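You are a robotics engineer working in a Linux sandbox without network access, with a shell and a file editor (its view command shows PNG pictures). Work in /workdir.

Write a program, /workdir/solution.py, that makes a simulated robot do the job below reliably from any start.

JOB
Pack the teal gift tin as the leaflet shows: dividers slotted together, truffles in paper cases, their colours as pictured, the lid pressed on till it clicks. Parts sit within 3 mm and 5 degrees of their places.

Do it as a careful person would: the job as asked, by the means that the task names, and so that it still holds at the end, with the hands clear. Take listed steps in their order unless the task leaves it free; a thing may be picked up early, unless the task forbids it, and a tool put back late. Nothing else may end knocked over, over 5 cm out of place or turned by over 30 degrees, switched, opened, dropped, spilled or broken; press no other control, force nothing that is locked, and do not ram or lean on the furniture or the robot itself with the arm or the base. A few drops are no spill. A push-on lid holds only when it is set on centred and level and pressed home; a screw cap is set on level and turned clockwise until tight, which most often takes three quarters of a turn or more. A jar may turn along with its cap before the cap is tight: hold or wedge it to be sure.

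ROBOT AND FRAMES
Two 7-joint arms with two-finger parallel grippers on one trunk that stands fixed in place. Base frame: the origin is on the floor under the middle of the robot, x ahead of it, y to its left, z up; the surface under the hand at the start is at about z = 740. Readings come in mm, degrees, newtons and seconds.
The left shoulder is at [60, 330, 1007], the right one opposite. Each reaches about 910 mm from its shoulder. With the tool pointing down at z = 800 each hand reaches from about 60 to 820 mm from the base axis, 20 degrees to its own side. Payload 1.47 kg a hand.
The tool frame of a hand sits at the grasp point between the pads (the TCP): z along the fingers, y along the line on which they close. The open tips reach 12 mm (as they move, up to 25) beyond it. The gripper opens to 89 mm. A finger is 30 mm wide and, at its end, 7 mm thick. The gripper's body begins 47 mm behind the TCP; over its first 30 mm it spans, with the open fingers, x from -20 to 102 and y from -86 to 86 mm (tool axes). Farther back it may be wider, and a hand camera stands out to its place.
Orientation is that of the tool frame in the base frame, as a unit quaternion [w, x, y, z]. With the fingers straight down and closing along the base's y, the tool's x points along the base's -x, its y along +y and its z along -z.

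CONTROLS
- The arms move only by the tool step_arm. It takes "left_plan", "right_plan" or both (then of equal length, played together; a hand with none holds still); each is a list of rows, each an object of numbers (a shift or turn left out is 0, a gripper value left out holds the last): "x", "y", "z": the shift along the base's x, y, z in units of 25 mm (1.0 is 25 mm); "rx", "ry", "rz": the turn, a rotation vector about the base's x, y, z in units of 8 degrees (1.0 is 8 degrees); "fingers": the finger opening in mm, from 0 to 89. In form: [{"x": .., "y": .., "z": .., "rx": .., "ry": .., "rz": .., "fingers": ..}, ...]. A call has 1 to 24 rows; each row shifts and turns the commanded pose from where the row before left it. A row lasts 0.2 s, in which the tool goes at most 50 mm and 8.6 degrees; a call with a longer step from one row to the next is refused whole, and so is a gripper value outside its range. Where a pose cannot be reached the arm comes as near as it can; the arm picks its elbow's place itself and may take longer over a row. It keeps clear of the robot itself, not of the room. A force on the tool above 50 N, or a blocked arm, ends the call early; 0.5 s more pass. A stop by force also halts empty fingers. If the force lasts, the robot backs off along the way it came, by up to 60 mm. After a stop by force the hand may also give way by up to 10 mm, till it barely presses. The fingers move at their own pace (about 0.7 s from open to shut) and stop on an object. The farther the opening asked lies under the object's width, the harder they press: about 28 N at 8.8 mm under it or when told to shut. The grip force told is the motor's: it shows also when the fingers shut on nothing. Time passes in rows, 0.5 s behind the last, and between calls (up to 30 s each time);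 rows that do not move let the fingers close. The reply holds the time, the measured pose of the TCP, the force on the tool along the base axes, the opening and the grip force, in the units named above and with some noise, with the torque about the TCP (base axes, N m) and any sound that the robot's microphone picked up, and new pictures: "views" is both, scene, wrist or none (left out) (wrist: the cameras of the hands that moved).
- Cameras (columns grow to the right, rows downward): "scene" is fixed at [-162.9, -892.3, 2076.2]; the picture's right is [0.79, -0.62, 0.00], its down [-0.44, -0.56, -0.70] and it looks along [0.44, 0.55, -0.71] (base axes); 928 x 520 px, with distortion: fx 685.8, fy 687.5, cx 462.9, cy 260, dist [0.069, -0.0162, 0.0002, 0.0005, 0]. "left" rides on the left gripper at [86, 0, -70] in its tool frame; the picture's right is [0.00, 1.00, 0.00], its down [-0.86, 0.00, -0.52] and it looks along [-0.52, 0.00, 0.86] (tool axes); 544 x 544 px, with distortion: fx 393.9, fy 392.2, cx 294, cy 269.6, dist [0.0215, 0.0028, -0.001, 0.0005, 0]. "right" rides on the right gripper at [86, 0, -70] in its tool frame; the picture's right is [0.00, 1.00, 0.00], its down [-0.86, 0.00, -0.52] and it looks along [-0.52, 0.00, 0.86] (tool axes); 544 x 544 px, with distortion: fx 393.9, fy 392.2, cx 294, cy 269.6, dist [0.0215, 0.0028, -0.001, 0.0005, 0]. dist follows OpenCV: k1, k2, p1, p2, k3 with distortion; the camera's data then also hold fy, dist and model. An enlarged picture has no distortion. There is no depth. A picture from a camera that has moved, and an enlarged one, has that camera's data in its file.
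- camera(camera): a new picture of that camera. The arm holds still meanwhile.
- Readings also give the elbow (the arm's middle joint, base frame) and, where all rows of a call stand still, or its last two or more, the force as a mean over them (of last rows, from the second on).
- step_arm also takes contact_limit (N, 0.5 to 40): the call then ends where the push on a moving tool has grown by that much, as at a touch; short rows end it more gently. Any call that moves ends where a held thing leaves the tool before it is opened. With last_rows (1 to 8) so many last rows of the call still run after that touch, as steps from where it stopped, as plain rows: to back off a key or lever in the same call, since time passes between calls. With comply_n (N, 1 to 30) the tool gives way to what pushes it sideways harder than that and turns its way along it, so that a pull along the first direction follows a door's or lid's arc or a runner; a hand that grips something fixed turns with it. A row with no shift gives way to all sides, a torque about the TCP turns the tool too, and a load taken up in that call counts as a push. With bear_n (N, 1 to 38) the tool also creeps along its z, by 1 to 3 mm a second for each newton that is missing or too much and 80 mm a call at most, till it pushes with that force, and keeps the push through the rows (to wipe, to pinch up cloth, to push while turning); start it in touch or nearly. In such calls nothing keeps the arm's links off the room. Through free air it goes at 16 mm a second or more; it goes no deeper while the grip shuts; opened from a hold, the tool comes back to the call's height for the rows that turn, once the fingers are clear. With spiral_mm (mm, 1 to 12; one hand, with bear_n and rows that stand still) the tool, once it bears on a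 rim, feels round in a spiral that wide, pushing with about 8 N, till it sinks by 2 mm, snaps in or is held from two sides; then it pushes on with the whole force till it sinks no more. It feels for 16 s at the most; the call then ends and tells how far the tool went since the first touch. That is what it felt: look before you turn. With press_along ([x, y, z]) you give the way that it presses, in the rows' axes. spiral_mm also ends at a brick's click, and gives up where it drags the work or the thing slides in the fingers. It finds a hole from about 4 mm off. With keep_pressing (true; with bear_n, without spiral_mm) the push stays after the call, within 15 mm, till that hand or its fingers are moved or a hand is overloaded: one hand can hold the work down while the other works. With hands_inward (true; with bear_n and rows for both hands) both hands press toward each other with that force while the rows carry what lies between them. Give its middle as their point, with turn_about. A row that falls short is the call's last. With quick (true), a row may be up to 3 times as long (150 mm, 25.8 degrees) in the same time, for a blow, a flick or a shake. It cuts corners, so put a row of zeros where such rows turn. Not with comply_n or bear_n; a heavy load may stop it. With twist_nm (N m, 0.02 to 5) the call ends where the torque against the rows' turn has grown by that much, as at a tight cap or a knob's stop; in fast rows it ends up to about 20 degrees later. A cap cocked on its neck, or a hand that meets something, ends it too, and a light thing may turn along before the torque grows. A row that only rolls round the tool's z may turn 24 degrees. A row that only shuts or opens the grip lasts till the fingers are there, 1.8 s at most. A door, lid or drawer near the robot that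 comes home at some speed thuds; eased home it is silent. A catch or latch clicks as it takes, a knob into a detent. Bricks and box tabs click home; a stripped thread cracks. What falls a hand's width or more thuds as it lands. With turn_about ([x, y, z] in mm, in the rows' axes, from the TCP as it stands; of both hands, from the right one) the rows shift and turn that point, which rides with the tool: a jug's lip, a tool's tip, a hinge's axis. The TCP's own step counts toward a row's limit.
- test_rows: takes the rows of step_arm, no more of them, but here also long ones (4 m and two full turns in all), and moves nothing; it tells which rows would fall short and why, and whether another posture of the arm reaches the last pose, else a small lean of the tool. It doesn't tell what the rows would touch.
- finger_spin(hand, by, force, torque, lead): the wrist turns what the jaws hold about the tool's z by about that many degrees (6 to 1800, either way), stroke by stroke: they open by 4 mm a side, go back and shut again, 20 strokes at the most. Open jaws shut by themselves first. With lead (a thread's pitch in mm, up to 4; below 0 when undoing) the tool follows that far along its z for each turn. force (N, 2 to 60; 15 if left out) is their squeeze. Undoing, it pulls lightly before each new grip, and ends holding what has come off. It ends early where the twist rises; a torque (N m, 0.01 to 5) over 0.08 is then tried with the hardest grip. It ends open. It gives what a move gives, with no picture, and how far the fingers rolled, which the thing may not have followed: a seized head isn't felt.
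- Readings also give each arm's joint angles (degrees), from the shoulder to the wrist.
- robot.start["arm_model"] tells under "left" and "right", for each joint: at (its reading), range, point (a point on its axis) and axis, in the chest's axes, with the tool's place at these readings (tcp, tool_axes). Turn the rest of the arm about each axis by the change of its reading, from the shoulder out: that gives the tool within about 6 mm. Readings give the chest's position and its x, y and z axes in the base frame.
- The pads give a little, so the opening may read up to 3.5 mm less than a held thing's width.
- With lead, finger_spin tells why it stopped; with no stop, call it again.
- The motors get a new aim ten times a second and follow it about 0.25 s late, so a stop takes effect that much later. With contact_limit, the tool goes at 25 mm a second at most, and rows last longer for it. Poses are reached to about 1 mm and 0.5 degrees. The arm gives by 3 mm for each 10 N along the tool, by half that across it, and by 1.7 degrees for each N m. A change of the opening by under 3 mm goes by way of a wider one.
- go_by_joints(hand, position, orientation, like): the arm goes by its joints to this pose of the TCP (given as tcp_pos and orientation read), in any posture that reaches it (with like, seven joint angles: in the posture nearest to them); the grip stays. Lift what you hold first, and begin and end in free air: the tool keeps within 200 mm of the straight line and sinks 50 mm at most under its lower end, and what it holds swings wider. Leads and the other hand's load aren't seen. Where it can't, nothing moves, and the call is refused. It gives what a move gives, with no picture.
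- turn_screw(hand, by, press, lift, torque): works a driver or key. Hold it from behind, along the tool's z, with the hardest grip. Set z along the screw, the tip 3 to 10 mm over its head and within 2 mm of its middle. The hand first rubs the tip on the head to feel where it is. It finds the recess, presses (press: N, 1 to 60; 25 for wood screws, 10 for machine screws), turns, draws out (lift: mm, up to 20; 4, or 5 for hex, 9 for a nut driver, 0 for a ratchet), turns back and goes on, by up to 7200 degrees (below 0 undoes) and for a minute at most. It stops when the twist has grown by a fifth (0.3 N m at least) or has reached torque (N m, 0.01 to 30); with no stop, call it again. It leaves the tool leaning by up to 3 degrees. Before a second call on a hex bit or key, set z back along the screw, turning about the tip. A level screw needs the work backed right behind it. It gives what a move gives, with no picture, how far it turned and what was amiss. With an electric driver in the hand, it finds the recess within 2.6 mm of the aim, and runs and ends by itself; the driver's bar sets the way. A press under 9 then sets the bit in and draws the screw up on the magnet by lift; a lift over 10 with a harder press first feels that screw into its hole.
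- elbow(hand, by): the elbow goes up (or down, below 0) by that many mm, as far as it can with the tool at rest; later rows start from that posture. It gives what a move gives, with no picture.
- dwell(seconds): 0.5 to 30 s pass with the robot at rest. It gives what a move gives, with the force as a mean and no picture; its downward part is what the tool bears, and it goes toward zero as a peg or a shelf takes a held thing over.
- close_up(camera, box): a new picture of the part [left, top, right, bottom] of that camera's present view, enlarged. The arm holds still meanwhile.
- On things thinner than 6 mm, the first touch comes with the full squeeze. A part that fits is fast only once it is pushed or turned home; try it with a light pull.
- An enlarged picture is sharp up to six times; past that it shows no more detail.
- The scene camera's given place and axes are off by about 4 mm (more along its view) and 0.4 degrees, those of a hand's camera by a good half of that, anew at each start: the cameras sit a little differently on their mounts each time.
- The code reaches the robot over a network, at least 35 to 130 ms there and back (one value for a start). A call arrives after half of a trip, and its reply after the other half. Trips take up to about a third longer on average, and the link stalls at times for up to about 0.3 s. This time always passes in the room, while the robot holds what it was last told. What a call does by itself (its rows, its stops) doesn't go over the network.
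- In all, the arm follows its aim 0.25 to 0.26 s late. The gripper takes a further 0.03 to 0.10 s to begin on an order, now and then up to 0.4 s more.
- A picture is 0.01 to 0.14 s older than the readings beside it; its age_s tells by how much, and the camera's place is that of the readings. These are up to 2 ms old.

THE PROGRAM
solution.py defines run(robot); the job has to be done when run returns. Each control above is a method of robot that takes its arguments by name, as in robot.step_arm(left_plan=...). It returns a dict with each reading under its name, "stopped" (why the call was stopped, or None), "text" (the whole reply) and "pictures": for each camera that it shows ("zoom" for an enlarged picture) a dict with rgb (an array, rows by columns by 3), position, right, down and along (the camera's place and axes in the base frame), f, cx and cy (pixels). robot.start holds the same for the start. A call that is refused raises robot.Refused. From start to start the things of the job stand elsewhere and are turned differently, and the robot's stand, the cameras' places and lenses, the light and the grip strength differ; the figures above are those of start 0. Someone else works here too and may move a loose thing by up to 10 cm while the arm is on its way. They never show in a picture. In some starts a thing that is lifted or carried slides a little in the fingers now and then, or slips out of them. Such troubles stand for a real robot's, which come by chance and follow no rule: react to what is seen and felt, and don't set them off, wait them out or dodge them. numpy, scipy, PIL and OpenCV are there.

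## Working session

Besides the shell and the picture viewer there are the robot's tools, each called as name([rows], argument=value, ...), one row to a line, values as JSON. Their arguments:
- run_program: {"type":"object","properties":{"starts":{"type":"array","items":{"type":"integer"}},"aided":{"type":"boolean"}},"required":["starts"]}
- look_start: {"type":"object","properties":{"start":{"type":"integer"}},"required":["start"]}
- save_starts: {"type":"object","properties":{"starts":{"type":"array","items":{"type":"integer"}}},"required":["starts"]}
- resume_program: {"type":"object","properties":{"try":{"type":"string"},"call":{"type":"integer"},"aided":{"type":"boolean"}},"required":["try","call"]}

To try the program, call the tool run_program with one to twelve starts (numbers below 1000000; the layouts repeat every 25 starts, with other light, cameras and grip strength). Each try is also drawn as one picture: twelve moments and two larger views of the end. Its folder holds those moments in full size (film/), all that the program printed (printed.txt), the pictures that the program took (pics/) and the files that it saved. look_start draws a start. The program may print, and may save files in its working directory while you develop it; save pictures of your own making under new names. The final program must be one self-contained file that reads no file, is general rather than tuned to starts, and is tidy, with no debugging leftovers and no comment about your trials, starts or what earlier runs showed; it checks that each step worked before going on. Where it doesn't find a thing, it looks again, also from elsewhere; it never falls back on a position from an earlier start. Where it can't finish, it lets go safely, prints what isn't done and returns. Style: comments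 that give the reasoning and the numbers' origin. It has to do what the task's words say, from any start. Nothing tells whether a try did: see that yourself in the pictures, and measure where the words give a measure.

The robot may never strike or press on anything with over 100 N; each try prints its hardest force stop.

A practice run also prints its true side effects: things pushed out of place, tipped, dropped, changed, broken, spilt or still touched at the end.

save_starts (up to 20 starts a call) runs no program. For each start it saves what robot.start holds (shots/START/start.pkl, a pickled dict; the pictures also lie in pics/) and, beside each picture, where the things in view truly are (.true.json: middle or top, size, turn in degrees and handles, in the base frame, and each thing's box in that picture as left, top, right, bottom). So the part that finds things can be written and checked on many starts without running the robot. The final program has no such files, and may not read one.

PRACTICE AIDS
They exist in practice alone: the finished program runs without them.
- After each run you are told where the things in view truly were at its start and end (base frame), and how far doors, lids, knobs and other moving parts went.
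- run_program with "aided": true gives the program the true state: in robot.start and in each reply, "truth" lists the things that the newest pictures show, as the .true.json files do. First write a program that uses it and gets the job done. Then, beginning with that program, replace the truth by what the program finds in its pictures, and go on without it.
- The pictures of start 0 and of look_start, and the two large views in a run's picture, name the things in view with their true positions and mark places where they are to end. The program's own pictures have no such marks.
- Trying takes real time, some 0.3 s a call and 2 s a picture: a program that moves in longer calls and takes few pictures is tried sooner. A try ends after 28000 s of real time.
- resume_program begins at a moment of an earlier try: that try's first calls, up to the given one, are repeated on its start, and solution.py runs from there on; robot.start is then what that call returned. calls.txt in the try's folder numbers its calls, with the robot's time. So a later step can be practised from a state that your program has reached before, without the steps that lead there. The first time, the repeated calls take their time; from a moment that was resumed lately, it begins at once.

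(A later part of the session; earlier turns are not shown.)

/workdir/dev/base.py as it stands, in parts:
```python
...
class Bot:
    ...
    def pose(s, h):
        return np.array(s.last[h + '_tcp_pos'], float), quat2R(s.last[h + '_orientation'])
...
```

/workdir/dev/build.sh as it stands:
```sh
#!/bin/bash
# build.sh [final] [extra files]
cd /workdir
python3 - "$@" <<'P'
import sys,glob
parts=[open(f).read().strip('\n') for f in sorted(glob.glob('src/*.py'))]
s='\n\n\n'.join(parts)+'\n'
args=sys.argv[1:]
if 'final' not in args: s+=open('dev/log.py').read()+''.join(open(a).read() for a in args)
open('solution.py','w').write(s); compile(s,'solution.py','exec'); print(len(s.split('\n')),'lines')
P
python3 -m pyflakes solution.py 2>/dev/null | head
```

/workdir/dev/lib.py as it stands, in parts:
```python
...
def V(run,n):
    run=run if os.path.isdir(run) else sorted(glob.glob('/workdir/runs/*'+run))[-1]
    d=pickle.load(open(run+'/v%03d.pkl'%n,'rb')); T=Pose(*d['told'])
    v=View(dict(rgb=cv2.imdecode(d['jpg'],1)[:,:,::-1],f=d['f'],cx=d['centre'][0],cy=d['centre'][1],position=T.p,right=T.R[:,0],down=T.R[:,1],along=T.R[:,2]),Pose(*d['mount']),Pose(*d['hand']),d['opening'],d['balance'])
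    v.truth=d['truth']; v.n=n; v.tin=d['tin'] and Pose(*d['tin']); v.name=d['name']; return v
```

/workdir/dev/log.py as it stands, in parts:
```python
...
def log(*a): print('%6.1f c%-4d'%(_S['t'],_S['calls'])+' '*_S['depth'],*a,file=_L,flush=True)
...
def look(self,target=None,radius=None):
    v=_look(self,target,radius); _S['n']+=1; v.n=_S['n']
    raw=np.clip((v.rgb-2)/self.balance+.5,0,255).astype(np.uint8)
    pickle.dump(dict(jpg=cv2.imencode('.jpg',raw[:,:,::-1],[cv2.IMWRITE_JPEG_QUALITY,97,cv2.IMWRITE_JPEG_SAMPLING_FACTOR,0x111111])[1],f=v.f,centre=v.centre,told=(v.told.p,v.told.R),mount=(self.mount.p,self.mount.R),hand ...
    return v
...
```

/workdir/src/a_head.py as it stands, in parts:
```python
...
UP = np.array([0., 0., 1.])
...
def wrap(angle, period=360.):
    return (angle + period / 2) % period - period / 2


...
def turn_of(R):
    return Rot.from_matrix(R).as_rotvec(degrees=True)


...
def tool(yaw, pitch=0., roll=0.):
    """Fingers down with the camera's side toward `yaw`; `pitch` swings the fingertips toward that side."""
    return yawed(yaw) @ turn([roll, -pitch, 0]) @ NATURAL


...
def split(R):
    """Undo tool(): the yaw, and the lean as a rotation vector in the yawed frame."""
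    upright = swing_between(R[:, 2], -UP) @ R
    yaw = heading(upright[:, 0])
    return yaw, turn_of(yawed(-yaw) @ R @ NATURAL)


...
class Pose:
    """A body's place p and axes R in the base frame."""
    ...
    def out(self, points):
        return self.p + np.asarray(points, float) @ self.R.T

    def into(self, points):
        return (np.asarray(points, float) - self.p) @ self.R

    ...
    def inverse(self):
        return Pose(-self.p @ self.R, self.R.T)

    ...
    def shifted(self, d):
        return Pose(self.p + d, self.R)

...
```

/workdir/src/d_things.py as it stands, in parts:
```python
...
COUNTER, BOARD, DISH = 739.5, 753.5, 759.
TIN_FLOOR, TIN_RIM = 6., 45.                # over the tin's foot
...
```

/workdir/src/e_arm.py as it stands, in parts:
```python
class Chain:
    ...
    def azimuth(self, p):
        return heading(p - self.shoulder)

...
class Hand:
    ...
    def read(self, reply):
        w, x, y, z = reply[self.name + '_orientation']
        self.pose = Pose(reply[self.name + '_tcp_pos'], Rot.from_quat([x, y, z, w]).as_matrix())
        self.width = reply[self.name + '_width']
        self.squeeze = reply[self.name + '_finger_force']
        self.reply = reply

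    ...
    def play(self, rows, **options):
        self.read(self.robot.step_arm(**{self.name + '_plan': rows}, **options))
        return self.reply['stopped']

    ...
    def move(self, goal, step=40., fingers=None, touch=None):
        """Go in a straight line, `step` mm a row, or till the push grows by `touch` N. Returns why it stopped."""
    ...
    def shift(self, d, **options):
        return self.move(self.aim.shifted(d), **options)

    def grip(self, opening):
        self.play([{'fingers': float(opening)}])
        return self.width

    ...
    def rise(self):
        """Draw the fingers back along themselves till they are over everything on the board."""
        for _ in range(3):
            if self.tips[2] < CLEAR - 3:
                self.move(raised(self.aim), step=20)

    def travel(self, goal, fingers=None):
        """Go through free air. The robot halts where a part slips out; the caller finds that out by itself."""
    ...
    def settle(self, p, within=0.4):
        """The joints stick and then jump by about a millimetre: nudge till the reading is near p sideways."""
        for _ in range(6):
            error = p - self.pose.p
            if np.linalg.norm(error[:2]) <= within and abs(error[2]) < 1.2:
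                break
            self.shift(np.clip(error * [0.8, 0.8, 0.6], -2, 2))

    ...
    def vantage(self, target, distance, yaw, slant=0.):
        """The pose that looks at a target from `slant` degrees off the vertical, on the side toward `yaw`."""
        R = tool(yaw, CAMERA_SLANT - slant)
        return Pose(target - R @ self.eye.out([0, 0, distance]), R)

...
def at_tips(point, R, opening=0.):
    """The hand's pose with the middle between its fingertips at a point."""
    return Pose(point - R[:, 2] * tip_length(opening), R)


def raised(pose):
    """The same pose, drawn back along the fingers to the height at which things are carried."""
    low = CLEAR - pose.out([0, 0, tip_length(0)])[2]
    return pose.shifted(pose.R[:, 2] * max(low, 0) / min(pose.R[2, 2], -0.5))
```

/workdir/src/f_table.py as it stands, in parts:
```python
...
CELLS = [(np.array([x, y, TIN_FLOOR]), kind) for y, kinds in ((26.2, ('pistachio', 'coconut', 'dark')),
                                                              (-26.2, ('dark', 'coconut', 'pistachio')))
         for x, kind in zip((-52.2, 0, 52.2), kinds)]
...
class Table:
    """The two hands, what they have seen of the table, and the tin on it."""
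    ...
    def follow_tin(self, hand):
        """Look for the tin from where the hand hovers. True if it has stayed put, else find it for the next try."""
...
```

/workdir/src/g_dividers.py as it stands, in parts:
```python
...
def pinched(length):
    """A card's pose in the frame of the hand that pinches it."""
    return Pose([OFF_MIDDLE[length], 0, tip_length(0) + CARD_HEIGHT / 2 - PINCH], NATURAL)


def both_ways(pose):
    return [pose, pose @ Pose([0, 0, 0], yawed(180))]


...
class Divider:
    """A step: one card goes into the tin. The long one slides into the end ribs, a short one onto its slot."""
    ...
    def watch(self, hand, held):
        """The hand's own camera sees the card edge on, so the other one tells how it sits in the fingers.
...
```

View /workdir/v/a.png

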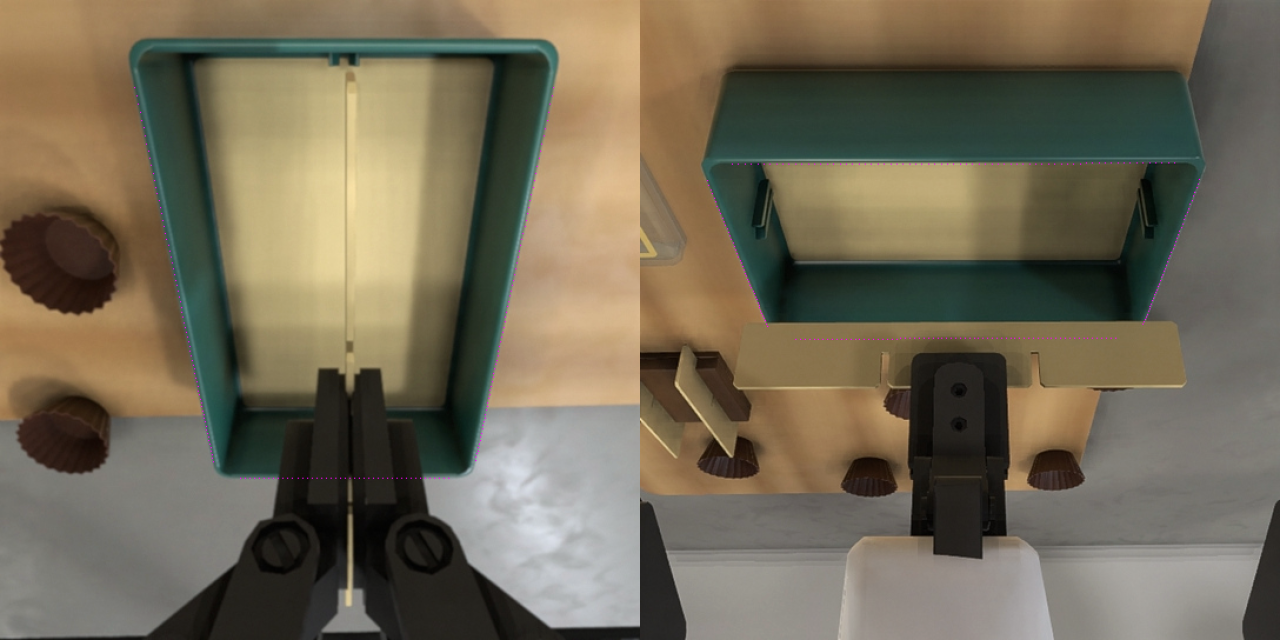

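```bash
cd /workdir && cat > dev/x_ins.py <<'E'

_insert=Divider.insert
def insert(self,hand):
    held, drop = pinched(self.length), TIN_RIM - TIN_FLOOR
    def goal():
        return min((way @ held.inverse() for way in both_ways(self.seat)), key=lambda pose: abs(wrap(pose.yaw - hand.chain.azimuth(pose.p) - 3)))
    hand.travel(goal().shifted((drop + 28) * UP)); self.table.follow_tin(hand)
    held=self.watch(hand,held)
    def wrench(r): return np.r_[r[hand.name+'_contact_force'],r[hand.name+'_torque']]
    for mode,bx,by in [('t',0,0),('t',1.2,0),('t',-1.2,0),('t',2.4,0),('t',-2.4,0),('t',0,2),('t',0,-2),('t',0,3.5),('c',1.2,0),('c',-1.2,0),('c',2,0),('c',-2,0),('c',0,2)]:
        hand.travel(goal().shifted((drop + 28) * UP)); self.table.follow_tin(hand); t0=self.table.tin
        g=goal(); C=(g@held).R; g=g.shifted(C@[bx,by,0])
        hand.move(g.shifted((drop+3)*UP)); hand.settle(g.p+(drop+3)*UP)
        w0=wrench(hand.reply); e=(hand.pose.p-g.p)@C
        if mode=='t': hand.shift(-(drop+3-7)*UP,step=3,touch=3)
        else:
            hand.play([dict(z=-(drop+3-7)/25/12)]*12,comply_n=1,contact_limit=7); hand.aim=hand.pose
        w1=wrench(hand.reply)-w0; m=(hand.pose.p-g.p)@C; ang=turn_of(hand.pose.R@g.R.T)@C
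        w2=wrench(hand.robot.dwell(seconds=0.5))-w0
        r=(hand.pose@held).out([0,0,-13])-hand.pose.p
        log('RES',self.length,mode,bx,by,'e',e[:2].round(1),'end',m.round(1),ang.round(1),'F',(w1[:3]@C).round(1),(w2[:3]@C).round(1),'T',((1000*w2[3:]-np.cross(r,w2[:3]))@C).round(0))
        hand.shift((drop+10-m[2])*UP,step=5)
    _insert(self,hand)
Divider.insert=insert
_plan=plan
def plan(table): return _plan(table)[:2]
E
dev/build.sh dev/x_ins.py
```

```text
1611 lines
```

run_program(starts=[13,4], aided=true)

```text
start 13: the program ran to its end; ended at 572 s after 439 calls; force stops 0; side effects: none; picture: runs/020_start13/film.png
truly, at the start (base frame, mm): gift tin middle [519.0, 53.0, 776.0], turned -2.0 degrees; long divider middle [745.0, 225.0, 771.0], turned -90.0 degrees; short divider middle [673.0, 225.0, 771.0], turned -90.0 degrees; short divider middle [709.0, 225.0, 771.0], turned -90.0 degrees; paper case middle [529.0, 160.0, 763.0], turned -90.0 degrees; dark truffle middle [664.0, -167.0, 774.0], turned -90.0 degrees; paper case middle [596.0, 365.0, 763.0], turned 42.0 degrees; coconut truffle middle [604.0, -167.0, 774.0], turned -40.0 degrees; paper case middle [436.0, 191.0, 763.0], turned -129.0 degrees; pistachio truffle middle [664.0, -283.0, 774.0], turned 10.0 degrees; paper case middle [690.0, 321.0, 763.0], turned 113.0 degrees; pistachio truffle middle [604.0, -225.0, 774.0], turned 60.0 degrees; paper case middle [547.0, 227.0, 763.0], turned 59.0 degrees; coconut truffle middle [604.0, -283.0, 774.0], turned 110.0 degrees; paper case middle [456.0, 356.0, 763.0], turned -78.0 degrees; dark truffle middle [664.0, -225.0, 774.0], turned 160.0 degrees
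truly, at the end (base frame, mm): gift tin middle [521.0, 58.0, 776.0], turned 2.0 degrees; long divider middle [521.0, 58.0, 773.0], turned 2.0 degrees; short divider middle [672.0, 225.0, 771.0], turned -90.0 degrees; short divider middle [547.0, 59.0, 773.0], turned -88.0 degrees; paper case middle [529.0, 160.0, 763.0], turned -90.0 degrees; dark truffle middle [664.0, -167.0, 774.0], turned -90.0 degrees; paper case middle [596.0, 365.0, 763.0], turned 42.0 degrees; coconut truffle middle [604.0, -167.0, 774.0], turned -40.0 degrees; paper case middle [436.0, 191.0, 763.0], turned -129.0 degrees; pistachio truffle middle [664.0, -283.0, 774.0], turned 10.0 degrees; paper case middle [690.0, 321.0, 763.0], turned 113.0 degrees; pistachio truffle middle [604.0, -225.0, 774.0], turned 60.0 degrees; paper case middle [547.0, 227.0, 763.0], turned 59.0 degrees; coconut truffle middle [604.0, -283.0, 774.0], turned 110.0 degrees; paper case middle [456.0, 356.0, 763.0], turned -78.0 degrees; dark truffle middle [664.0, -225.0, 774.0], turned 160.0 degrees
The tin is packed.
t=572 calls=439 pics=64

start 4: the program ran to its end; ended at 578 s after 450 calls; force stops 0; side effects: none; picture: runs/020_start4/film.png
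truly, at the start (base frame, mm): gift tin middle [503.0, 9.0, 776.0], turned -65.0 degrees; long divider middle [745.0, 225.0, 771.0], turned -90.0 degrees; short divider middle [673.0, 225.0, 771.0], turned -90.0 degrees; short divider middle [709.0, 225.0, 771.0], turned -90.0 degrees; paper case middle [568.0, 152.0, 763.0], turned 164.0 degrees; dark truffle middle [664.0, -167.0, 774.0], turned -90.0 degrees; paper case middle [601.0, 254.0, 763.0], turned -159.0 degrees; coconut truffle middle [604.0, -167.0, 774.0], turned -40.0 degrees; paper case middle [529.0, 326.0, 763.0], turned -27.0 degrees; pistachio truffle middle [664.0, -283.0, 774.0], turned 10.0 degrees; paper case middle [684.0, 358.0, 763.0], turned 89.0 degrees; pistachio truffle middle [604.0, -225.0, 774.0], turned 60.0 degrees; paper case middle [616.0, 387.0, 763.0], turned 125.0 degrees; coconut truffle middle [604.0, -283.0, 774.0], turned 110.0 degrees; paper case middle [455.0, 239.0, 763.0], turned -39.0 degrees; dark truffle middle [664.0, -225.0, 774.0], turned 160.0 degrees
truly, at the end (base frame, mm): gift tin middle [498.0, 12.0, 776.0], turned -64.0 degrees; long divider middle [499.0, 11.0, 773.0], turned 115.0 degrees; short divider middle [670.0, 224.0, 771.0], turned -89.0 degrees; short divider middle [510.0, -12.0, 773.0], turned 25.0 degrees; paper case middle [568.0, 152.0, 763.0], turned 164.0 degrees; dark truffle middle [664.0, -167.0, 774.0], turned -90.0 degrees; paper case middle [601.0, 254.0, 763.0], turned -159.0 degrees; coconut truffle middle [604.0, -167.0, 774.0], turned -40.0 degrees; paper case middle [529.0, 326.0, 763.0], turned -27.0 degrees; pistachio truffle middle [664.0, -283.0, 774.0], turned 10.0 degrees; paper case middle [684.0, 358.0, 763.0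], turned 89.0 degrees; pistachio truffle middle [604.0, -225.0, 774.0], turned 60.0 degrees; paper case middle [616.0, 387.0, 763.0], turned 125.0 degrees; coconut truffle middle [604.0, -283.0, 774.0], turned 110.0 degrees; paper case middle [455.0, 239.0, 763.0], turned -39.0 degrees; dark truffle middle [664.0, -225.0, 774.0], turned 160.0 degrees
The tin is packed.
t=578 calls=450 pics=64
```

```bash
cd /workdir && grep -h RES runs/020_*/log.txt | sed 's/.*RES //; s/  */ /g; s/\.0 / /; s/\[ /[/g; s/ \]/]/g'
```

```text
155 t 0 0 e [-0.3 0.1] end [-0.3 0.1 37.6] [-0.1 -0.2 -0.] F [-0.4 -0.5 -0.1] [0.4 0.1 -0.4] T [24. 38. 10.]
155 t 1.2 0 e [-0.4 -0.2] end [0.7 0.7 37.6] [-0.1 -0.3 0.] F [-0.8 0.1 0.1] [-2.5 0.5 0.8] T [-1. -117. 31.]
155 t -1.2 0 e [-0.4 0.1] end [0.1 1. 6.4] [-0.1 -0.2 0.] F [-1.4 0.2 0.6] [-0.4 0.5 1.1] T [9. -18. -10.]
155 t 2.4 0 e [-0. 0.3] end [0.2 0.4 37.9] [-0.1 -0.3 0.1] F [0.9 -0.6 1.7] [1.3 -1.4 1.3] T [89. 27. -21.]
155 t -2.4 0 e [0.6 -0.4] end [0.5 0.3 37.8] [-0.1 -0.2 0.2] F [-0.1 0.8 -0.4] [-0.3 -0.2 -0.2] T [-30. -44. -10.]
155 t 0 2 e [0.8 0.3] end [0.9 -0.3 37.4] [-0.1 -0.4 0.3] F [-0. 1.1 2.] [-0.3 0.5 1.7] T [-27. -105. 0.]
155 t 0 -2 e [0.6 0.3] end [0.6 0. 37.5] [-0.1 -0.3 0.1] F [-0.4 0.2 1.3] [-0.8 -0.3 1.7] T [37. -114. 40.]
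155 t 0 3.5 e [-0.4 0.4] end [-0.4 0.3 37.2] [0. -0.2 0.1] F [-0.5 0.4 0.5] [-1. 0.7 0.2] T [-18. -53. 31.]
155 c 1.2 0 e [0.8 0.4] end [0.7 -0.6 20.8] [0.2 -2.7 0.2] F [0.3 0.1 -0.2] [-0.4 0.8 -0.4] T [27. -26. -21.]
155 c -1.2 0 e [0.1 -0.1] end [1.8 -0.1 19.7] [-0.1 -1.2 0.3] F [1.1 -0.6 -0.3] [1.4 0.5 1.] T [1. 59. -10.]
155 c 2 0 e [-0.2 1.1] end [0.3 -0. 17.8] [0.1 -0.7 0.1] F [1.1 -1.5 1.] [1. -0.2 0.9] T [46. 74. -30.]
155 c -2 0 e [-0.2 0.5] end [-0.8 -0.4 16.1] [-0. 0.1 0.] F [0.1 -0.5 0.4] [-0.4 -0.3 0.7] T [32. 24. 60.]
155 c 0 2 e [0.2 0.1] end [0.4 -0.3 16.8] [0. -0.6 -0.] F [0.4 -0.3 0.6] [0.4 -0.4 -0.2] T [38. -32. -10.]
103 t 0 0 e [0.5 0.3] end [-0.1 0.1 7.8] [0. -0.5 -0.3] F [0.4 -0.2 -0.4] [-0.9 -0.5 -0.] T [42. -55. -17.]
103 t 1.2 0 e [-0.9 -0.3] end [0.2 0.6 11.9] [0. 0.1 0.1] F [0. -0.4 0.2] [-0.3 -1. 0.7] T [31. 25. 44.]
103 t -1.2 0 e [-0.2 -0.2] end [0.4 -0.6 38.8] [0. 0.1 0.1] F [-0.4 0.1 1.] [0.4 0.2 1.2] T [-39. 64. -35.]
103 t 2.4 0 e [0. 1.2] end [-0.6 1.6 11.1] [0. 0.1 0.3] F [-0.5 -0.3 -0.2] [-0.4 -0.3 -0.] T [43. -25. 27.]
103 t -2.4 0 e [0.1 0.2] end [0.9 -0.1 39.2] [0.1 0. 0.2] F [-0.3 0.5 1.2] [-1.2 0.8 0.6] T [-57. 3. -41.]
103 t 0 2 e [-0.4 -0.2] end [-0.6 1.4 13.7] [0.1 0. 0.2] F [0.7 0.9 0.8] [-0.1 -0.2 0.2] T [-62. -2. 25.]
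103 t 0 -2 e [-0.1 -0.1] end [0.3 -2. 13.6] [0.1 0. -0.2] F [-0.5 -0.1 0.2] [-0.7 -0.1 -0.6] T [-6. -23. -47.]
103 t 0 3.5 e [0.4 -0.1] end [-0. 0.7 13.4] [0.1 0. 0.4] F [0.5 -0.4 1.] [0.5 0.2 0.3] T [-58. 17. 25.]
103 c 1.2 0 e [0.6 0.3] end [0.4 1.1 11.] [0.1 0. 0.3] F [0.1 -0.3 -1.3] [0.8 -0.5 -0.9] T [-9. 31. 12.]
103 c -1.2 0 e [0.2 -0.] end [0.4 -0.2 13.3] [0.3 -0.3 -0.3] F [-0.5 -0. 1.4] [-0.8 -0.3 0.8] T [-28. -24. 7.]
103 c 2 0 e [0.1 0.] end [-0.8 -0.6 6.7] [0. -0. 0.] F [0.4 -0. -0.3] [0.5 -0.4 0.2] T [27. 25. 10.]
103 c -2 0 e [0.2 0.1] end [0.6 -0.1 38.9] [0. 0.3 0.2] F [0.3 -0.1 -0.1] [-0.2 -0.1 0.5] T [15. 43. 12.]
103 c 0 2 e [-0.2 0.1] end [0.5 1.5 13.4] [0.4 -0.1 0.1] F [-0.6 -0.5 1.] [0.2 -1.4 1.9] T [78. 83. 34.]
155 t 0 0 e [0.7 0.1] end [-0.2 0.9 6.4] [-0.4 0.2 0.2] F [0.4 -0.5 -1.1] [0.5 -0.4 -0.1] T [4. 14. 20.]
155 t 1.2 0 e [-0.2 0.9] end [-0.2 0.8 7.1] [-0. -0.3 -0.2] F [0.2 -1. 0.7] [0.3 -0.3 0.1] T [28. 49. 60.]
155 t -1.2 0 e [0.1 0.1] end [0.3 0. 39.6] [0.3 0.1 0.4] F [-0. 0.1 0.5] [0.1 0.3 0.4] T [-2. -21. -0.]
155 t 2.4 0 e [-0.1 0.5] end [0.3 1.1 7.] [0.2 0.3 0.2] F [0.3 -1.2 -0.2] [0.6 0.4 -0.] T [35. 12. 30.]
155 t -2.4 0 e [0.1 0.8] end [-0.7 0.6 40.8] [-0. -0.5 -0.1] F [-0. 0.9 0.3] [0.4 0. -0.1] T [25. 24. -10.]
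155 t 0 2 e [0.3 -0.2] end [0.1 -0.4 27.4] [-0.1 -0.3 -0.1] F [0. -0.6 -0.9] [0.4 -0.3 -0.5] T [-6. 25. -60.]
155 t 0 -2 e [0.1 -0.4] end [0.8 0. 27.4] [-0.3 0.1 -0.] F [-0.4 0.1 1.4] [-0.4 -0. 0.6] T [-22. -63. -70.]
155 t 0 3.5 e [-0.1 0.2] end [1.2 -1. 30.9] [-0.1 0.1 0.2] F [1.2 -2.1 1.8] [2. -2.4 -0.] T [97. 34. -30.]
155 c 1.2 0 e [0. 0.1] end [-0.2 -0.1 7.2] [0.1 0.4 0.1] F [-1.1 0.4 1.] [-1.4 0. -0.5] T [13. -76. 50.]
155 c -1.2 0 e [-0.2 -0.1] end [-0.4 0.4 11.3] [0. -0.8 -0.1] F [0.1 1.4 0.3] [-0.3 0. -0.6] T [11. 14. -20.]
155 c 2 0 e [0.2 0.3] end [0.7 0. 8.6] [0.2 -0.4 -0.2] F [-2. 0.7 2.] [-2. -0.5 1.8] T [16. -290. -20.]
155 c -2 0 e [-0. -0.2] end [-1.1 -0.1 8.6] [-0.3 -1. 0.2] F [-4.2 -1.4 2.7] [-2. -1.9 1.6] T [49. -457. -18.]
155 c 0 2 e [-0.1 0.2] end [-0.1 -0.5 7.2] [-0.2 -0.1 0.1] F [-1.1 0.9 -0.9] [-0.8 -0.3 -2.] T [-30. 20. 50.]
103 t 0 0 e [0.1 -0.4] end [0.9 -0.3 37.6] [-0.2 -0.3 -0.3] F [-2.6 0.1 -0.4] [-2. -1. -0.] T [65. -83. 24.]
103 t 1.2 0 e [-0.4 -0.1] end [1.4 -1.9 38.4] [-0. -0.3 -0.1] F [-0.2 0.1 1.4] [0.1 0.5 0.7] T [-16. -14. -1.]
103 t -1.2 0 e [-0. -0.2] end [-0.8 -0.2 6.3] [-0. -0.1 -0.1] F [-0.1 -0.2 0.8] [-0.5 -0.1 -0.3] T [17. -1. -48.]
103 t 2.4 0 e [-0.3 -0.1] end [0.2 -1. 38.5] [-0. -0.3 -0.1] F [-0.7 -0.1 1.] [-0.9 1.4 1.1] T [-59. -123. -13.]
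103 t -2.4 0 e [0.2 -0.2] end [-0.2 -0.7 38.7] [-0. -0.3 -0.1] F [0.9 0.9 0.9] [0.9 0.2 0.] T [-0. 11. -25.]
103 t 0 2 e [-0. 0.1] end [-0.7 1.3 12.4] [-0. -0.3 -0.] F [-0.5 0.7 0.9] [-0.3 0. 0.7] T [-24. -87. 29.]
103 t 0 -2 e [-0.1 -0.1] end [0.3 1. 37.1] [-0.1 -0.2 -0.2] F [-0.1 -0.3 0.1] [-0.5 0.1 0.9] T [-1. 9. 27.]
103 t 0 3.5 e [0.4 -0.2] end [0.9 0.9 12.7] [-0.1 0.5 0.1] F [-0.7 1.6 0.6] [-0.5 2. 0.3] T [-80. -93. -35.]
103 c 1.2 0 e [0.3 -0.5] end [-0.2 -0.4 6.9] [-0.1 -0.1 -0.2] F [-0. -0.3 -0.5] [0.9 0. -0.9] T [-58. 13. -40.]
103 c -1.2 0 e [-0.1 0.2] end [0.1 0.2 6.8] [0.2 0.2 0.2] F [-0.9 -0.2 -0.9] [0.3 -0.4 -0.6] T [25. 38. 18.]
103 c 2 0 e [-0.2 -0.4] end [2.3 -1.3 36.1] [-0.2 -1.2 0.6] F [1.3 0.6 -1.4] [-0.1 0.3 -0.2] T [16. -44. -6.]
103 c -2 0 e [-0.2 0.4] end [0.3 0.5 7.3] [-0.2 -0.1 -0.] F [-0.8 0.1 -0.1] [0.3 1.4 -0.8] T [-65. 7. -12.]
103 c 0 2 e [-0.3 -0.2] end [-0.2 -0.6 6.8] [-0.1 -0. -0.2] F [0.9 -0.3 -0.8] [-0.1 1. 0.2] T [60. -37. -43.]
```

```bash
cd /workdir && grep -h RES runs/019_*/log.txt | sed 's/.*RES //; s/  */ /g; s/\[ /[/g; s/ \]/]/g' | grep "^[ABE]" | cut -c1-100; cat > dev/t_drop.py <<'E'
exec(open('/workdir/dev/lib.py').read())
import re
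for run in sorted(g for a in sys.argv[1:] for g in glob.glob('/workdir/runs/'+a+'*')):
    L=open(run+'/log.txt').read()
    for m in re.finditer(r'> take truffle (\d) \((\w+)\)(.*?)= inspect  -> v(\d+)',L,re.S):
        body=m[3]; g=re.findall(r'grip (\w+) ([\d.]+) -> ([\d.]+) ([\d.]+)N',body); ap=re.findall(r'approach \w+ <([-\d.]+),([-\d.]+),([-\d.]+) y([-\d.]+) t([\d.]+)>.*-> ([-\d.]+) err \[([^\]]*)\]',body)
        if len(g)<2: print(run[-12:],m[1],'failed'); continue
        v=V(run,int(m[4])); seat=v.tin.out(CELLS[int(m[1])-1][0]); R=tool(float(ap[-1][3]))
        e=[(min([t['centre'] for t in v.truth if k in t['name']],key=lambda c:np.linalg.norm(c-seat))-seat) for k in ('truffle','case')]
        hv=V(run,int(re.findall(r'follow_tin .*v(\d+)',body)[-1])); th=min([t for t in hv.truth if 'truffle' in t['name']],key=lambda t:np.linalg.norm(t['centre']-hv.hand.p))
        out=np.sign((seat-v.tin.p)@R[:,1])*(int(m[1])%3!=2)
        print(run[-11:].strip('/'),m[1],m[2][:3],'w',g[-2][2],'->',g[-1][1],'pitch',ap[-1][4],'held',hv.hand.into(th['centre']).round(0),'t',th['tilt'],'wall %d'%out,'truffle',(e[0]@R)[:2].round(1),'case',(e[1]@R)[:2].round(1))
E
python3 dev/t_drop.py 018
```

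```text
A coc w 30.3 27.1 6N held [-260 299 55] 0 truffle [-262 296] 0 case [-1 0] 0 4
B coc w 28.4 27.2 3N held [-306 251 53] 0 truffle [-305 251] 0 case [0 0] 0 6
A dar w 30.9 30.9 9N held [1 0 0] 1 truffle [1 0] 0 case [0 0] 0 4
B dar w 29.2 26.5 3N held [0 -1 60] 0 truffle [0 0] 0 case [0 0] 0 6
E dar w 27.0 27.0 2N held [0 1 -1] 0 truffle [0 0] 0 case [0 -1] 0 12
A dar w 27.9 26.9 2N held [0 0 57] 0 truffle [0 1] 0 case [0 0] 0 14
B dar w 29.9 29.9 4N held [0 0 1] 1 truffle [0 0] 1 case [-1 1] 0 16
E dar w 26.9 25.6 2N held [-1 1 57] 0 truffle [-1 1] 0 case [0 0] 0 22
A coc w 30.7 30.7 8N held [0 -1 0] 0 truffle [1 0] 0 case [1 0] 0 26
B coc w 30.9 30.9 8N held [0 0 0] 0 truffle [0 0] 0 case [0 0] 0 28
E coc w 27.5 27.5 3N held [0 0 -1] 1 truffle [1 2] 0 case [0 1] 0 34
A coc w 29.6 29.6 5N held [0 0 0] 0 truffle [0 0] 0 case [1 1] 0 36
B coc w 28.5 27.4 4N held [0 -1 59] 0 truffle [-1 -2] 0 case [0 -1] 0 38
E coc w 27.2 25.9 2N held [0 0 56] 0 truffle [-1 0] 0 case [0 0] 0 44
A pis w 28.7 28.7 3N held [1 0 0] 0 truffle [1 0] 0 case [1 0] 0 48
B pis w 28.6 28.6 3N held [0 0 0] 0 truffle [0 0] 0 case [0 0] 0 50
E pis w 27.7 27.7 4N held [0 0 0] 0 truffle [0 0] 0 case [0 0] 0 56
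A pis w 28.6 28.6 4N held [-1 0 0] 1 truffle [0 1] 0 case [0 0] 0 58
B pis w 29.2 27.7 4N held [-1 2 59] 0 truffle [0 2] 0 case [0 0] 0 60
E pis w 27.8 27.8 4N held [0 0 0] 1 truffle [0 1] 0 case [0 0] 0 66
018_start13 1 pis w 32.30 -> 35 pitch 0.3 held [-0.  0. 23.] t 1 wall -1 truffle [ 0.3 -0.6] case [ 0.3 -0.6]
018_start13 2 coc w 32.00 -> 35 pitch 0.0 held [ 0.  0. 22.] t 1 wall 0 truffle [ 0.3 -0.2] case [0.4 0.8]
018_start13 3 dar w 30.80 -> 35 pitch 0.0 held [ 1. -1. 23.] t 1 wall 1 truffle [-0.3 -0. ] case [-0.3  1. ]
018_start13 4 dar w 31.00 -> 35 pitch 0.0 held [ 0. -0. 22.] t 1 wall -1 truffle [ 1.3 -2.9] case [ 1.3 -2.9]
018_start13 5 coc w 30.80 -> 35 pitch 0.0 held [ 0. -0. 22.] t 1 wall 0 truffle [ 0.4 -0.1] case [ 1.4 -0.1]
018_start13 6 pis w 31.30 -> 35 pitch 0.0 held [ 0.  0. 22.] t 0 wall 1 truffle [0.3 0.7] case [-0.7  0.7]
018_start4 1 pis w 31.10 -> 35 pitch 0.3 held [-0.  0. 22.] t 1 wall -1 truffle [ 0.4 -0. ] case [1.3 0.4]
018_start4 2 coc w 32.10 -> 35 pitch 0.1 held [ 1. -0. 22.] t 1 wall 0 truffle [ 1.4 -0.7] case [ 0.1 -0.2]
018_start4 3 dar w 31.40 -> 35 pitch 0.0 held [-1. -1. 22.] t 1 wall 1 truffle [0.3 0.1] case [0.8 1.4]
018_start4 4 dar w 30.90 -> 35 pitch 0.1 held [ 1. -0. 23.] t 1 wall -1 truffle [-1.2 -0.7] case [-0.3 -0.3]
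018_start4 5 coc w 30.70 -> 35 pitch 0.1 held [ 1. -1. 22.] t 1 wall 0 truffle [-0.3 -5.6] case [ 0.1 -4.2]
018_start4 6 pis w 32.00 -> 35 pitch 0.3 held [-0.  0. 23.] t 2 wall 1 truffle [-0.5  4.7] case [-0.1  3.8]
018_start9 1 pis w 31.90 -> 35 pitch 0.0 held [-1.  0. 23.] t 2 wall -1 truffle [ 1.2 -2.1] case [ 0.2 -2.1]
018_start9 2 coc w 32.00 -> 35 pitch 0.0 held [-0.  1. 22.] t 1 wall 0 truffle [-1.   4.9] case [-1.   4.9]
018_start9 3 dar w 31.20 -> 35 pitch 0.0 held [ 0.  0. 23.] t 1 wall 1 truffle [-1.  -0.1] case [-1.  -0.1]
018_start9 4 dar w 31.30 -> 35 pitch 0.0 held [-2.  0. 22.] t 0 wall -1 truffle [-1.2 -0.6] case [-0.2 -0.6]
018_start9 5 coc w 30.90 -> 35 pitch 0.0 held [-2. -1. 22.] t 1 wall 0 truffle [0.  1.5] case [0.  1.5]
018_start9 6 pis w 31.00 -> 35 pitch 0.0 held [-1. -1. 22.] t 1 wall 1 truffle [-0.2 -2.4] case [ 0.9 -1.4]
```

```bash
cd /workdir && cat > dev/x_tr.py <<'E'

def _run(robot):
    table=Table(robot); h=table.right; rng=np.random.default_rng(int(h.pose.p[0]*1000)%977)
    h.travel(h.vantage(np.array([600,-200,BOARD]),430,0)); v=h.look()
    trs=[np.array(t['centre']) for t in _S['truth'] if 'truffle' in t['name']]
    def truth(p,name):
        t=min([t for t in _S['truth'] if name in t['name']],key=lambda t:np.linalg.norm(t['centre']-p)); return np.array(t['centre']),t['tilt'],t['name'][:3]
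    for p0 in trs:
      p=p0
      for name,depth,op in [('A',2,35),('B',2,38),('C',0,35),('D',-2,35),('E',2,46),('F',-1,38)]*2:
        R=tool(h.chain.azimuth(p)+rng.uniform(-40,40)); g=at_tips(p-depth*UP,R,31)
        h.travel(raised(g),fingers=42); h.move(g.shifted(6*UP),step=15); h.move(g,step=3)
        w=h.grip(28.5); f=h.squeeze; held=h.pose.into(p)*[1,0,1]
        aim=p0+(15+depth)*UP; g=Pose(aim-R@held,R); h.move(g.shifted(15*UP),step=8); h.move(g,step=5); at=h.pose.out(held); w2=h.width
        h.grip(op); h.shift(20*UP,step=10); h.rise(); h.robot.close_up(camera='right',box=[200,200,400,400]); p,tb,nm=truth(aim,'truffle')
        log('RES',name,nm,'%.1f %.1f %.0f'%(w,w2,f),*((p-at)@R)[:2].round(1),tb)
E
dev/build.sh dev/x_tr.py
```

```text
1601 lines
```

run_program(starts=[9,4,13], aided=true)

```text
start 9: the program ran to its end; ended at 811 s after 724 calls; force stops 0; side effects: none; picture: runs/021_start9/film.png
truly, at the start (base frame, mm): gift tin middle [539.0, 10.0, 776.0], turned -90.0 degrees; long divider middle [745.0, 225.0, 771.0], turned -90.0 degrees; short divider middle [673.0, 225.0, 771.0], turned -90.0 degrees; short divider middle [709.0, 225.0, 771.0], turned -90.0 degrees; paper case middle [552.0, 133.0, 763.0], turned -169.0 degrees; dark truffle middle [664.0, -167.0, 774.0], turned -90.0 degrees; paper case middle [440.0, 94.0, 763.0], turned -71.0 degrees; coconut truffle middle [604.0, -167.0, 774.0], turned -40.0 degrees; paper case middle [533.0, 252.0, 763.0], turned -62.0 degrees; pistachio truffle middle [664.0, -283.0, 774.0], turned 10.0 degrees; paper case middle [454.0, 319.0, 763.0], turned -116.0 degrees; pistachio truffle middle [604.0, -225.0, 774.0], turned 60.0 degrees; paper case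 middle [453.0, 190.0, 763.0], turned -32.0 degrees; coconut truffle middle [604.0, -283.0, 774.0], turned 110.0 degrees; paper case middle [637.0, 360.0, 763.0], turned -4.0 degrees; dark truffle middle [664.0, -225.0, 774.0], turned 160.0 degrees
truly, at the end (base frame, mm): gift tin middle [539.0, 10.0, 776.0], turned -90.0 degrees; long divider middle [745.0, 225.0, 771.0], turned -90.0 degrees; short divider middle [673.0, 225.0, 771.0], turned -90.0 degrees; short divider middle [709.0, 225.0, 771.0], turned -90.0 degrees; paper case middle [552.0, 133.0, 763.0], turned -169.0 degrees; dark truffle middle [689.0, -270.0, 775.0], turned 116.0 degrees; paper case middle [440.0, 94.0, 763.0], turned -71.0 degrees; coconut truffle middle [581.0, -143.0, 775.0], turned 148.0 degrees; paper case middle [533.0, 252.0, 763.0], turned -62.0 degrees; pistachio truffle middle [686.0, -303.0, 774.0], turned 160.0 degrees; paper case middle [454.0, 319.0, 763.0], turned -116.0 degrees; pistachio truffle middle [582.0, -304.0, 774.0], turned -170.0 degrees; paper case middle [453.0, 190.0, 763.0], turned -32.0 degrees; coconut truffle middle [625.0, -238.0, 774.0], turned 112.0 degrees; paper case middle [637.0, 360.0, 763.0], turned -4.0 degrees; dark truffle middle [669.0, -208.0, 775.0], turned 52.0 degrees
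t=811 calls=724 pics=1

start 4: the program ran to its end; ended at 810 s after 726 calls; force stops 0; side effects: none; picture: runs/021_start4/film.png
truly, at the start (base frame, mm): gift tin middle [503.0, 9.0, 776.0], turned -65.0 degrees; long divider middle [745.0, 225.0, 771.0], turned -90.0 degrees; short divider middle [673.0, 225.0, 771.0], turned -90.0 degrees; short divider middle [709.0, 225.0, 771.0], turned -90.0 degrees; paper case middle [568.0, 152.0, 763.0], turned 164.0 degrees; dark truffle middle [664.0, -167.0, 774.0], turned -90.0 degrees; paper case middle [601.0, 254.0, 763.0], turned -159.0 degrees; coconut truffle middle [604.0, -167.0, 774.0], turned -40.0 degrees; paper case middle [529.0, 326.0, 763.0], turned -27.0 degrees; pistachio truffle middle [664.0, -283.0, 774.0], turned 10.0 degrees; paper case middle [684.0, 358.0, 763.0], turned 89.0 degrees; pistachio truffle middle [604.0, -225.0, 774.0], turned 60.0 degrees; paper case middle [616.0, 387.0, 763.0], turned 125.0 degrees; coconut truffle middle [604.0, -283.0, 774.0], turned 110.0 degrees; paper case middle [455.0, 239.0, 763.0], turned -39.0 degrees; dark truffle middle [664.0, -225.0, 774.0], turned 160.0 degrees
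truly, at the end (base frame, mm): gift tin middle [503.0, 9.0, 776.0], turned -65.0 degrees; long divider middle [745.0, 225.0, 771.0], turned -90.0 degrees; short divider middle [673.0, 225.0, 771.0], turned -90.0 degrees; short divider middle [709.0, 225.0, 771.0], turned -90.0 degrees; paper case middle [568.0, 152.0, 763.0], turned 164.0 degrees; dark truffle middle [646.0, -155.0, 774.0], turned -16.0 degrees; paper case middle [601.0, 254.0, 763.0], turned -159.0 degrees; coconut truffle middle [613.0, -155.0, 774.0], turned 131.0 degrees; paper case middle [529.0, 326.0, 763.0], turned -27.0 degrees; pistachio truffle middle [686.0, -285.0, 775.0], turned -99.0 degrees; paper case middle [684.0, 358.0, 763.0], turned 89.0 degrees; pistachio truffle middle [596.0, -208.0, 775.0], turned 76.0 degrees; paper case middle [616.0, 387.0, 763.0], turned 125.0 degrees; coconut truffle middle [604.0, -284.0, 775.0], turned 73.0 degrees; paper case middle [455.0, 239.0, 763.0], turned -39.0 degrees; dark truffle middle [663.0, -228.0, 774.0], turned -19.0 degrees
t=810 calls=726 pics=1

start 13: the program ran to its end; ended at 827 s after 724 calls; force stops 0; side effects: none; picture: runs/021_start13/film.png
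truly, at the start (base frame, mm): gift tin middle [519.0, 53.0, 776.0], turned -2.0 degrees; long divider middle [745.0, 225.0, 771.0], turned -90.0 degrees; short divider middle [673.0, 225.0, 771.0], turned -90.0 degrees; short divider middle [709.0, 225.0, 771.0], turned -90.0 degrees; paper case middle [529.0, 160.0, 763.0], turned -90.0 degrees; dark truffle middle [664.0, -167.0, 774.0], turned -90.0 degrees; paper case middle [596.0, 365.0, 763.0], turned 42.0 degrees; coconut truffle middle [604.0, -167.0, 774.0], turned -40.0 degrees; paper case middle [436.0, 191.0, 763.0], turned -129.0 degrees; pistachio truffle middle [664.0, -283.0, 774.0], turned 10.0 degrees; paper case middle [690.0, 321.0, 763.0], turned 113.0 degrees; pistachio truffle middle [604.0, -225.0, 774.0], turned 60.0 degrees; paper case middle [547.0, 227.0, 763.0], turned 59.0 degrees; coconut truffle middle [604.0, -283.0, 774.0], turned 110.0 degrees; paper case middle [456.0, 356.0, 763.0], turned -78.0 degrees; dark truffle middle [664.0, -225.0, 774.0], turned 160.0 degrees
truly, at the end (base frame, mm): gift tin middle [519.0, 53.0, 776.0], turned -2.0 degrees; long divider middle [745.0, 225.0, 771.0], turned -90.0 degrees; short divider middle [673.0, 225.0, 771.0], turned -90.0 degrees; short divider middle [709.0, 225.0, 771.0], turned -90.0 degrees; paper case middle [529.0, 160.0, 763.0], turned -90.0 degrees; dark truffle middle [688.0, -141.0, 774.0], turned 3.0 degrees; paper case middle [596.0, 365.0, 763.0], turned 42.0 degrees; coconut truffle middle [659.0, -155.0, 774.0], turned 7.0 degrees; paper case middle [436.0, 191.0, 763.0], turned -129.0 degrees; pistachio truffle middle [636.0, -278.0, 775.0], turned -69.0 degrees; paper case middle [690.0, 321.0, 763.0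], turned 113.0 degrees; pistachio truffle middle [653.0, -219.0, 774.0], turned 68.0 degrees; paper case middle [547.0, 227.0, 763.0], turned 59.0 degrees; coconut truffle middle [604.0, -283.0, 775.0], turned -153.0 degrees; paper case middle [456.0, 356.0, 763.0], turned -78.0 degrees; dark truffle middle [666.0, -298.0, 774.0], turned 124.0 degrees
t=826 calls=724 pics=1
```

```bash
cd /workdir; cat > dev/t_res.py <<'E'
import glob,sys,numpy as np,collections
D=collections.defaultdict(list)
for f in glob.glob('/workdir/runs/%s*/log.txt'%sys.argv[1]):
    for l in open(f):
        if 'RES' in l:
            a=l.split('RES')[1].split(); D[a[0]].append([float(x) for x in a[2:]])
for k in sorted(D):
    d=np.array(D[k]); ok=d[:,1]>28.9; e=d[ok]
    print(k,len(d),'held',ok.sum(),'w %.1f f %.1f'%(e[:,1].mean(),e[:,2].mean()),'rms x %.1f y %.1f'%tuple(np.sqrt((e[:,3:5]**2).mean(0))),'worst y',np.sort(np.abs(e[:,4]))[::-1][:7],'worst x',np.sort(np.abs(e[:,3]))[::-1][:3],'tilt',e[:,5].max())
E
python3 dev/t_res.py 021
```

```text
A 36 held 32 w 31.5 f 7.2 rms x 14.6 y 13.7 worst y [50.6 30.2 23.7 15.3 14.9 14.3 13.9] worst x [36.6 32.5 28.7] tilt 146.0
B 36 held 36 w 31.9 f 8.1 rms x 16.6 y 12.6 worst y [34.2 31.  20.6 19.  17.9 17.6 15.8] worst x [54.9 41.1 39.2] tilt 146.0
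C 36 held 35 w 31.5 f 7.0 rms x 14.3 y 10.3 worst y [27.1 22.7 18.8 18.7 14.5 14.4 13.3] worst x [50.8 30.4 29.8] tilt 146.0
D 36 held 34 w 31.0 f 5.9 rms x 18.2 y 11.8 worst y [28.6 27.  23.7 21.4 21.1 20.1 17.2] worst x [49.1 45.8 35.9] tilt 146.0
E 36 held 35 w 32.1 f 8.7 rms x 17.1 y 16.8 worst y [52.3 32.6 28.7 23.9 22.3 21.6 21.1] worst x [41.9 35.8 30.6] tilt 146.0
F 36 held 34 w 31.4 f 6.9 rms x 15.3 y 12.7 worst y [27.  25.3 23.2 21.9 20.6 20.3 19.7] worst x [47.4 34.7 32.2] tilt 146.0
```

```bash
cd /workdir && for s in 9 4; do grep -h RES runs/021_start$s/log.txt | sed 's/.*RES //' | awk '{printf "%s %s %s,%s t%s | ", $1,$4,$6,$7,$8; if(NR%12==0) print ""}' | head -4; done; grep -h "= inspect" runs/018_start*/log.txt | grep "pi\[.*pi\[" | grep "da\[.*da\[" | sed 's/.*;//' | sort -u | sed 's/ pa\[[^]]*\]//g; s/  */ /g' | head -8
```

```text
A 31.9 -1.6,-11.3 t41 | B 32.6 3.6,6.2 t0 | C 31.9 -1.0,0.5 t0 | D 31.4 0.6,-0.5 t0 | E 30.5 -0.4,0.6 t0 | F 31.8 0.5,-0.8 t0 | A 31.5 -17.9,11.2 t67 | B 32.0 -39.2,-15.8 t119 | C 32.2 4.3,9.4 t119 | D 31.1 7.6,-11.4 t93 | E 32.7 1.5,-16.7 t67 | F 30.7 11.1,23.2 t40 | 
A 32.3 24.0,-14.3 t146 | B 31.1 -11.9,-1.7 t93 | C 31.1 5.9,2.9 t119 | D 31.4 8.0,-21.1 t93 | E 31.9 -4.2,21.6 t119 | F 27.8 -6.1,12.3 t119 | A 31.1 8.8,2.8 t146 | B 32.3 0.7,6.1 t119 | C 31.1 -6.7,4.8 t93 | D 31.7 11.9,0.7 t119 | E 31.9 0.3,-32.6 t93 | F 30.9 -27.6,-17.9 t67 | 
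A 31.3 1.5,-0.7 t0 | B 32.0 -4.7,-34.2 t119 | C 31.2 0.6,0.1 t119 | D 30.8 -0.5,3.6 t93 | E 32.8 -30.6,12.8 t93 | F 31.4 -0.7,-21.9 t119 | A 31.2 0.7,3.1 t93 | B 32.5 -0.5,5.0 t93 | C 32.1 -27.7,-18.7 t146 | D 30.1 -0.7,8.4 t146 | E 32.2 -6.6,-19.9 t119 | F 32.1 0.4,1.2 t119 | 
A 32.1 1.6,-13.7 t93 | B 32.2 -19.6,9.6 t67 | C 31.5 -15.4,1.3 t93 | D 31.6 -22.2,3.8 t119 | E 32.3 25.8,-2.7 t67 | F 31.5 14.7,-19.7 t146 | A 31.5 0.7,4.8 t146 | B 32.5 0.1,4.6 t146 | C 31.1 -0.3,-2.8 t146 | D 31.2 -23.0,-3.0 t93 | E 32.8 -5.3,9.0 t67 | F 30.5 0.1,1.1 t67 | 
A 30.7 -36.6,6.7 t119 | B 32.6 -7.3,3.8 t146 | C 31.4 8.5,-13.3 t93 | D 32.0 20.5,-4.9 t93 | E 31.9 -28.4,-14.9 t94 | F 30.7 -0.3,-3.7 t93 | A 32.4 3.2,13.9 t146 | B 31.0 -0.2,-4.0 t146 | C 31.7 -30.4,5.5 t73 | D 31.0 -33.6,4.4 t93 | E 31.9 1.1,-2.9 t93 | F 31.6 -32.2,-0.4 t93 | 
A 32.0 -2.2,0.8 t0 | B 32.0 -0.8,0.3 t0 | C 30.7 0.8,0.0 t0 | D 31.1 -1.0,0.5 t0 | E 32.0 0.5,-0.2 t0 | F 32.1 0.0,-0.4 t0 | A 31.5 32.5,23.7 t119 | B 31.0 3.4,-4.4 t67 | C 32.2 0.5,9.0 t93 | D 30.8 2.2,6.6 t119 | E 32.4 6.6,18.2 t146 | F 32.5 15.6,-2.6 t93 | 
A 30.7 0.2,-0.2 t0 | B 32.1 -14.1,-14.5 t67 | C 32.0 1.5,11.1 t41 | D 31.0 -35.9,20.1 t127 | E 31.3 22.0,-2.1 t67 | F 31.3 -1.2,-5.6 t93 | A 31.1 -18.6,-11.9 t119 | B 32.0 16.9,8.9 t67 | C 32.0 -0.6,5.0 t67 | D 28.1 -5.8,1.6 t67 | E 32.1 19.9,-14.4 t93 | F 32.4 6.4,-1.1 t93 | 
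A 27.9 -24.6,-2.0 t0 | B 31.6 0.9,-0.1 t0 | C 31.7 -0.3,-0.5 t0 | D 31.6 -0.2,-1.0 t0 | E 32.1 0.2,0.1 t0 | F 30.4 -0.3,-0.1 t0 | A 31.6 0.5,0.2 t0 | B 31.1 -0.4,-12.8 t41 | C 31.6 5.9,-5.9 t67 | D 31.1 49.1,-17.2 t119 | E 31.9 14.6,-2.5 t146 | F 30.9 1.0,-2.4 t146 | 
 l[ 0 0 19] y0 t0 s[-26 0 19] y0 t0 s[26 0 20] y0 t0 da[-1 0 18] co[ 0 0 17] pi[ 0 0 18] pi[ 0 0 17] co[ 0 0 17] da[-4 0 17]
 l[ 0 0 19] y0 t0 s[-26 1 20] y-1 t0 s[26 1 19] y1 t0 da[-1 -2 18] co[-1 1 18] pi[-2 0 18] pi[ 2 0 17] co[-5 0 18] da[ 1 -1 17]
 l[ 0 0 19] y0 t0 s[-27 0 19] y0 t0 s[25 0 20] y0 t0 da[-1 -1 17] co[ 5 -1 17] pi[-4 1 18] pi[-2 1 17] co[ 0 0 18] da[-2 -1 18]
 l[ 0 -1 20] y0 t0 s[-27 -1 19] y0 t0 s[26 -1 20] y0 t0 da[-1 -1 18] co[-1 -1 17] pi[ 0 -1 18] pi[ 0 -1 17] co[-1 -1 17] da[-4 0 17]
 l[ 1 0 19] y0 t0 s[-25 0 20] y-1 t0 s[27 0 19] y0 t0 da[ 1 -2 18] co[ 0 1 18] pi[-1 0 18] pi[ 3 -1 17]t1 co[-4 -1 18] da[ 1 -1 17]
 l[ 1 0 20] y0 t0 s[-26 0 19] y0 t0 s[26 0 20] y0 t0 da[-1 -1 17] co[ 5 -1 17] pi[-3 0 18] pi[-1 1 17] co[ 1 0 18] da[ 0 -1 18]
```

```bash
cd /workdir && cat > dev/t_res.py <<'E'
import glob,sys,numpy as np,collections
D=collections.defaultdict(list); N=int(sys.argv[2])
for f in glob.glob('/workdir/runs/%s*/log.txt'%sys.argv[1]):
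    rows=[l.split('RES')[1].split() for l in open(f) if 'RES' in l]
    for i,a in enumerate(rows):
        if i%N==0 or rows[i-1][-1]=='0': D[a[0]].append([float(x) for x in a[2:]])
for k in sorted(D):
    d=np.array(D[k]); ok=d[:,1]>28.9; e=d[ok]
    print(k,len(d),'held',ok.sum(),'w %.1f f %.1f'%(e[:,1].mean(),e[:,2].mean()),'errors',np.sort(np.linalg.norm(e[:,3:5],axis=1)).round(1)[::-1])
E
python3 dev/t_res.py 021 12
```

```text
A 24 held 20 w 31.4 f 7.0 errors [40.2 37.2 31.  27.9 21.1 20.3 14.3 13.8 11.4  2.3  1.7  1.4  1.   1.
  0.6  0.5  0.5  0.4  0.3  0.2]
B 13 held 13 w 31.6 f 7.5 errors [34.5 32.7 23.6 20.6 20.2 19.4 12.8 12.8  0.9  0.9  0.4  0.3  0.3]
C 6 held 6 w 31.3 f 6.5 errors [12.   1.1  1.   0.8  0.6  0.5]
D 5 held 5 w 31.2 f 5.8 errors [1.1 1.  0.9 0.8 0.3]
E 5 held 5 w 31.7 f 8.2 errors [0.7 0.6 0.5 0.5 0.2]
F 5 held 5 w 31.2 f 6.2 errors [0.9 0.6 0.6 0.4 0.3]
```

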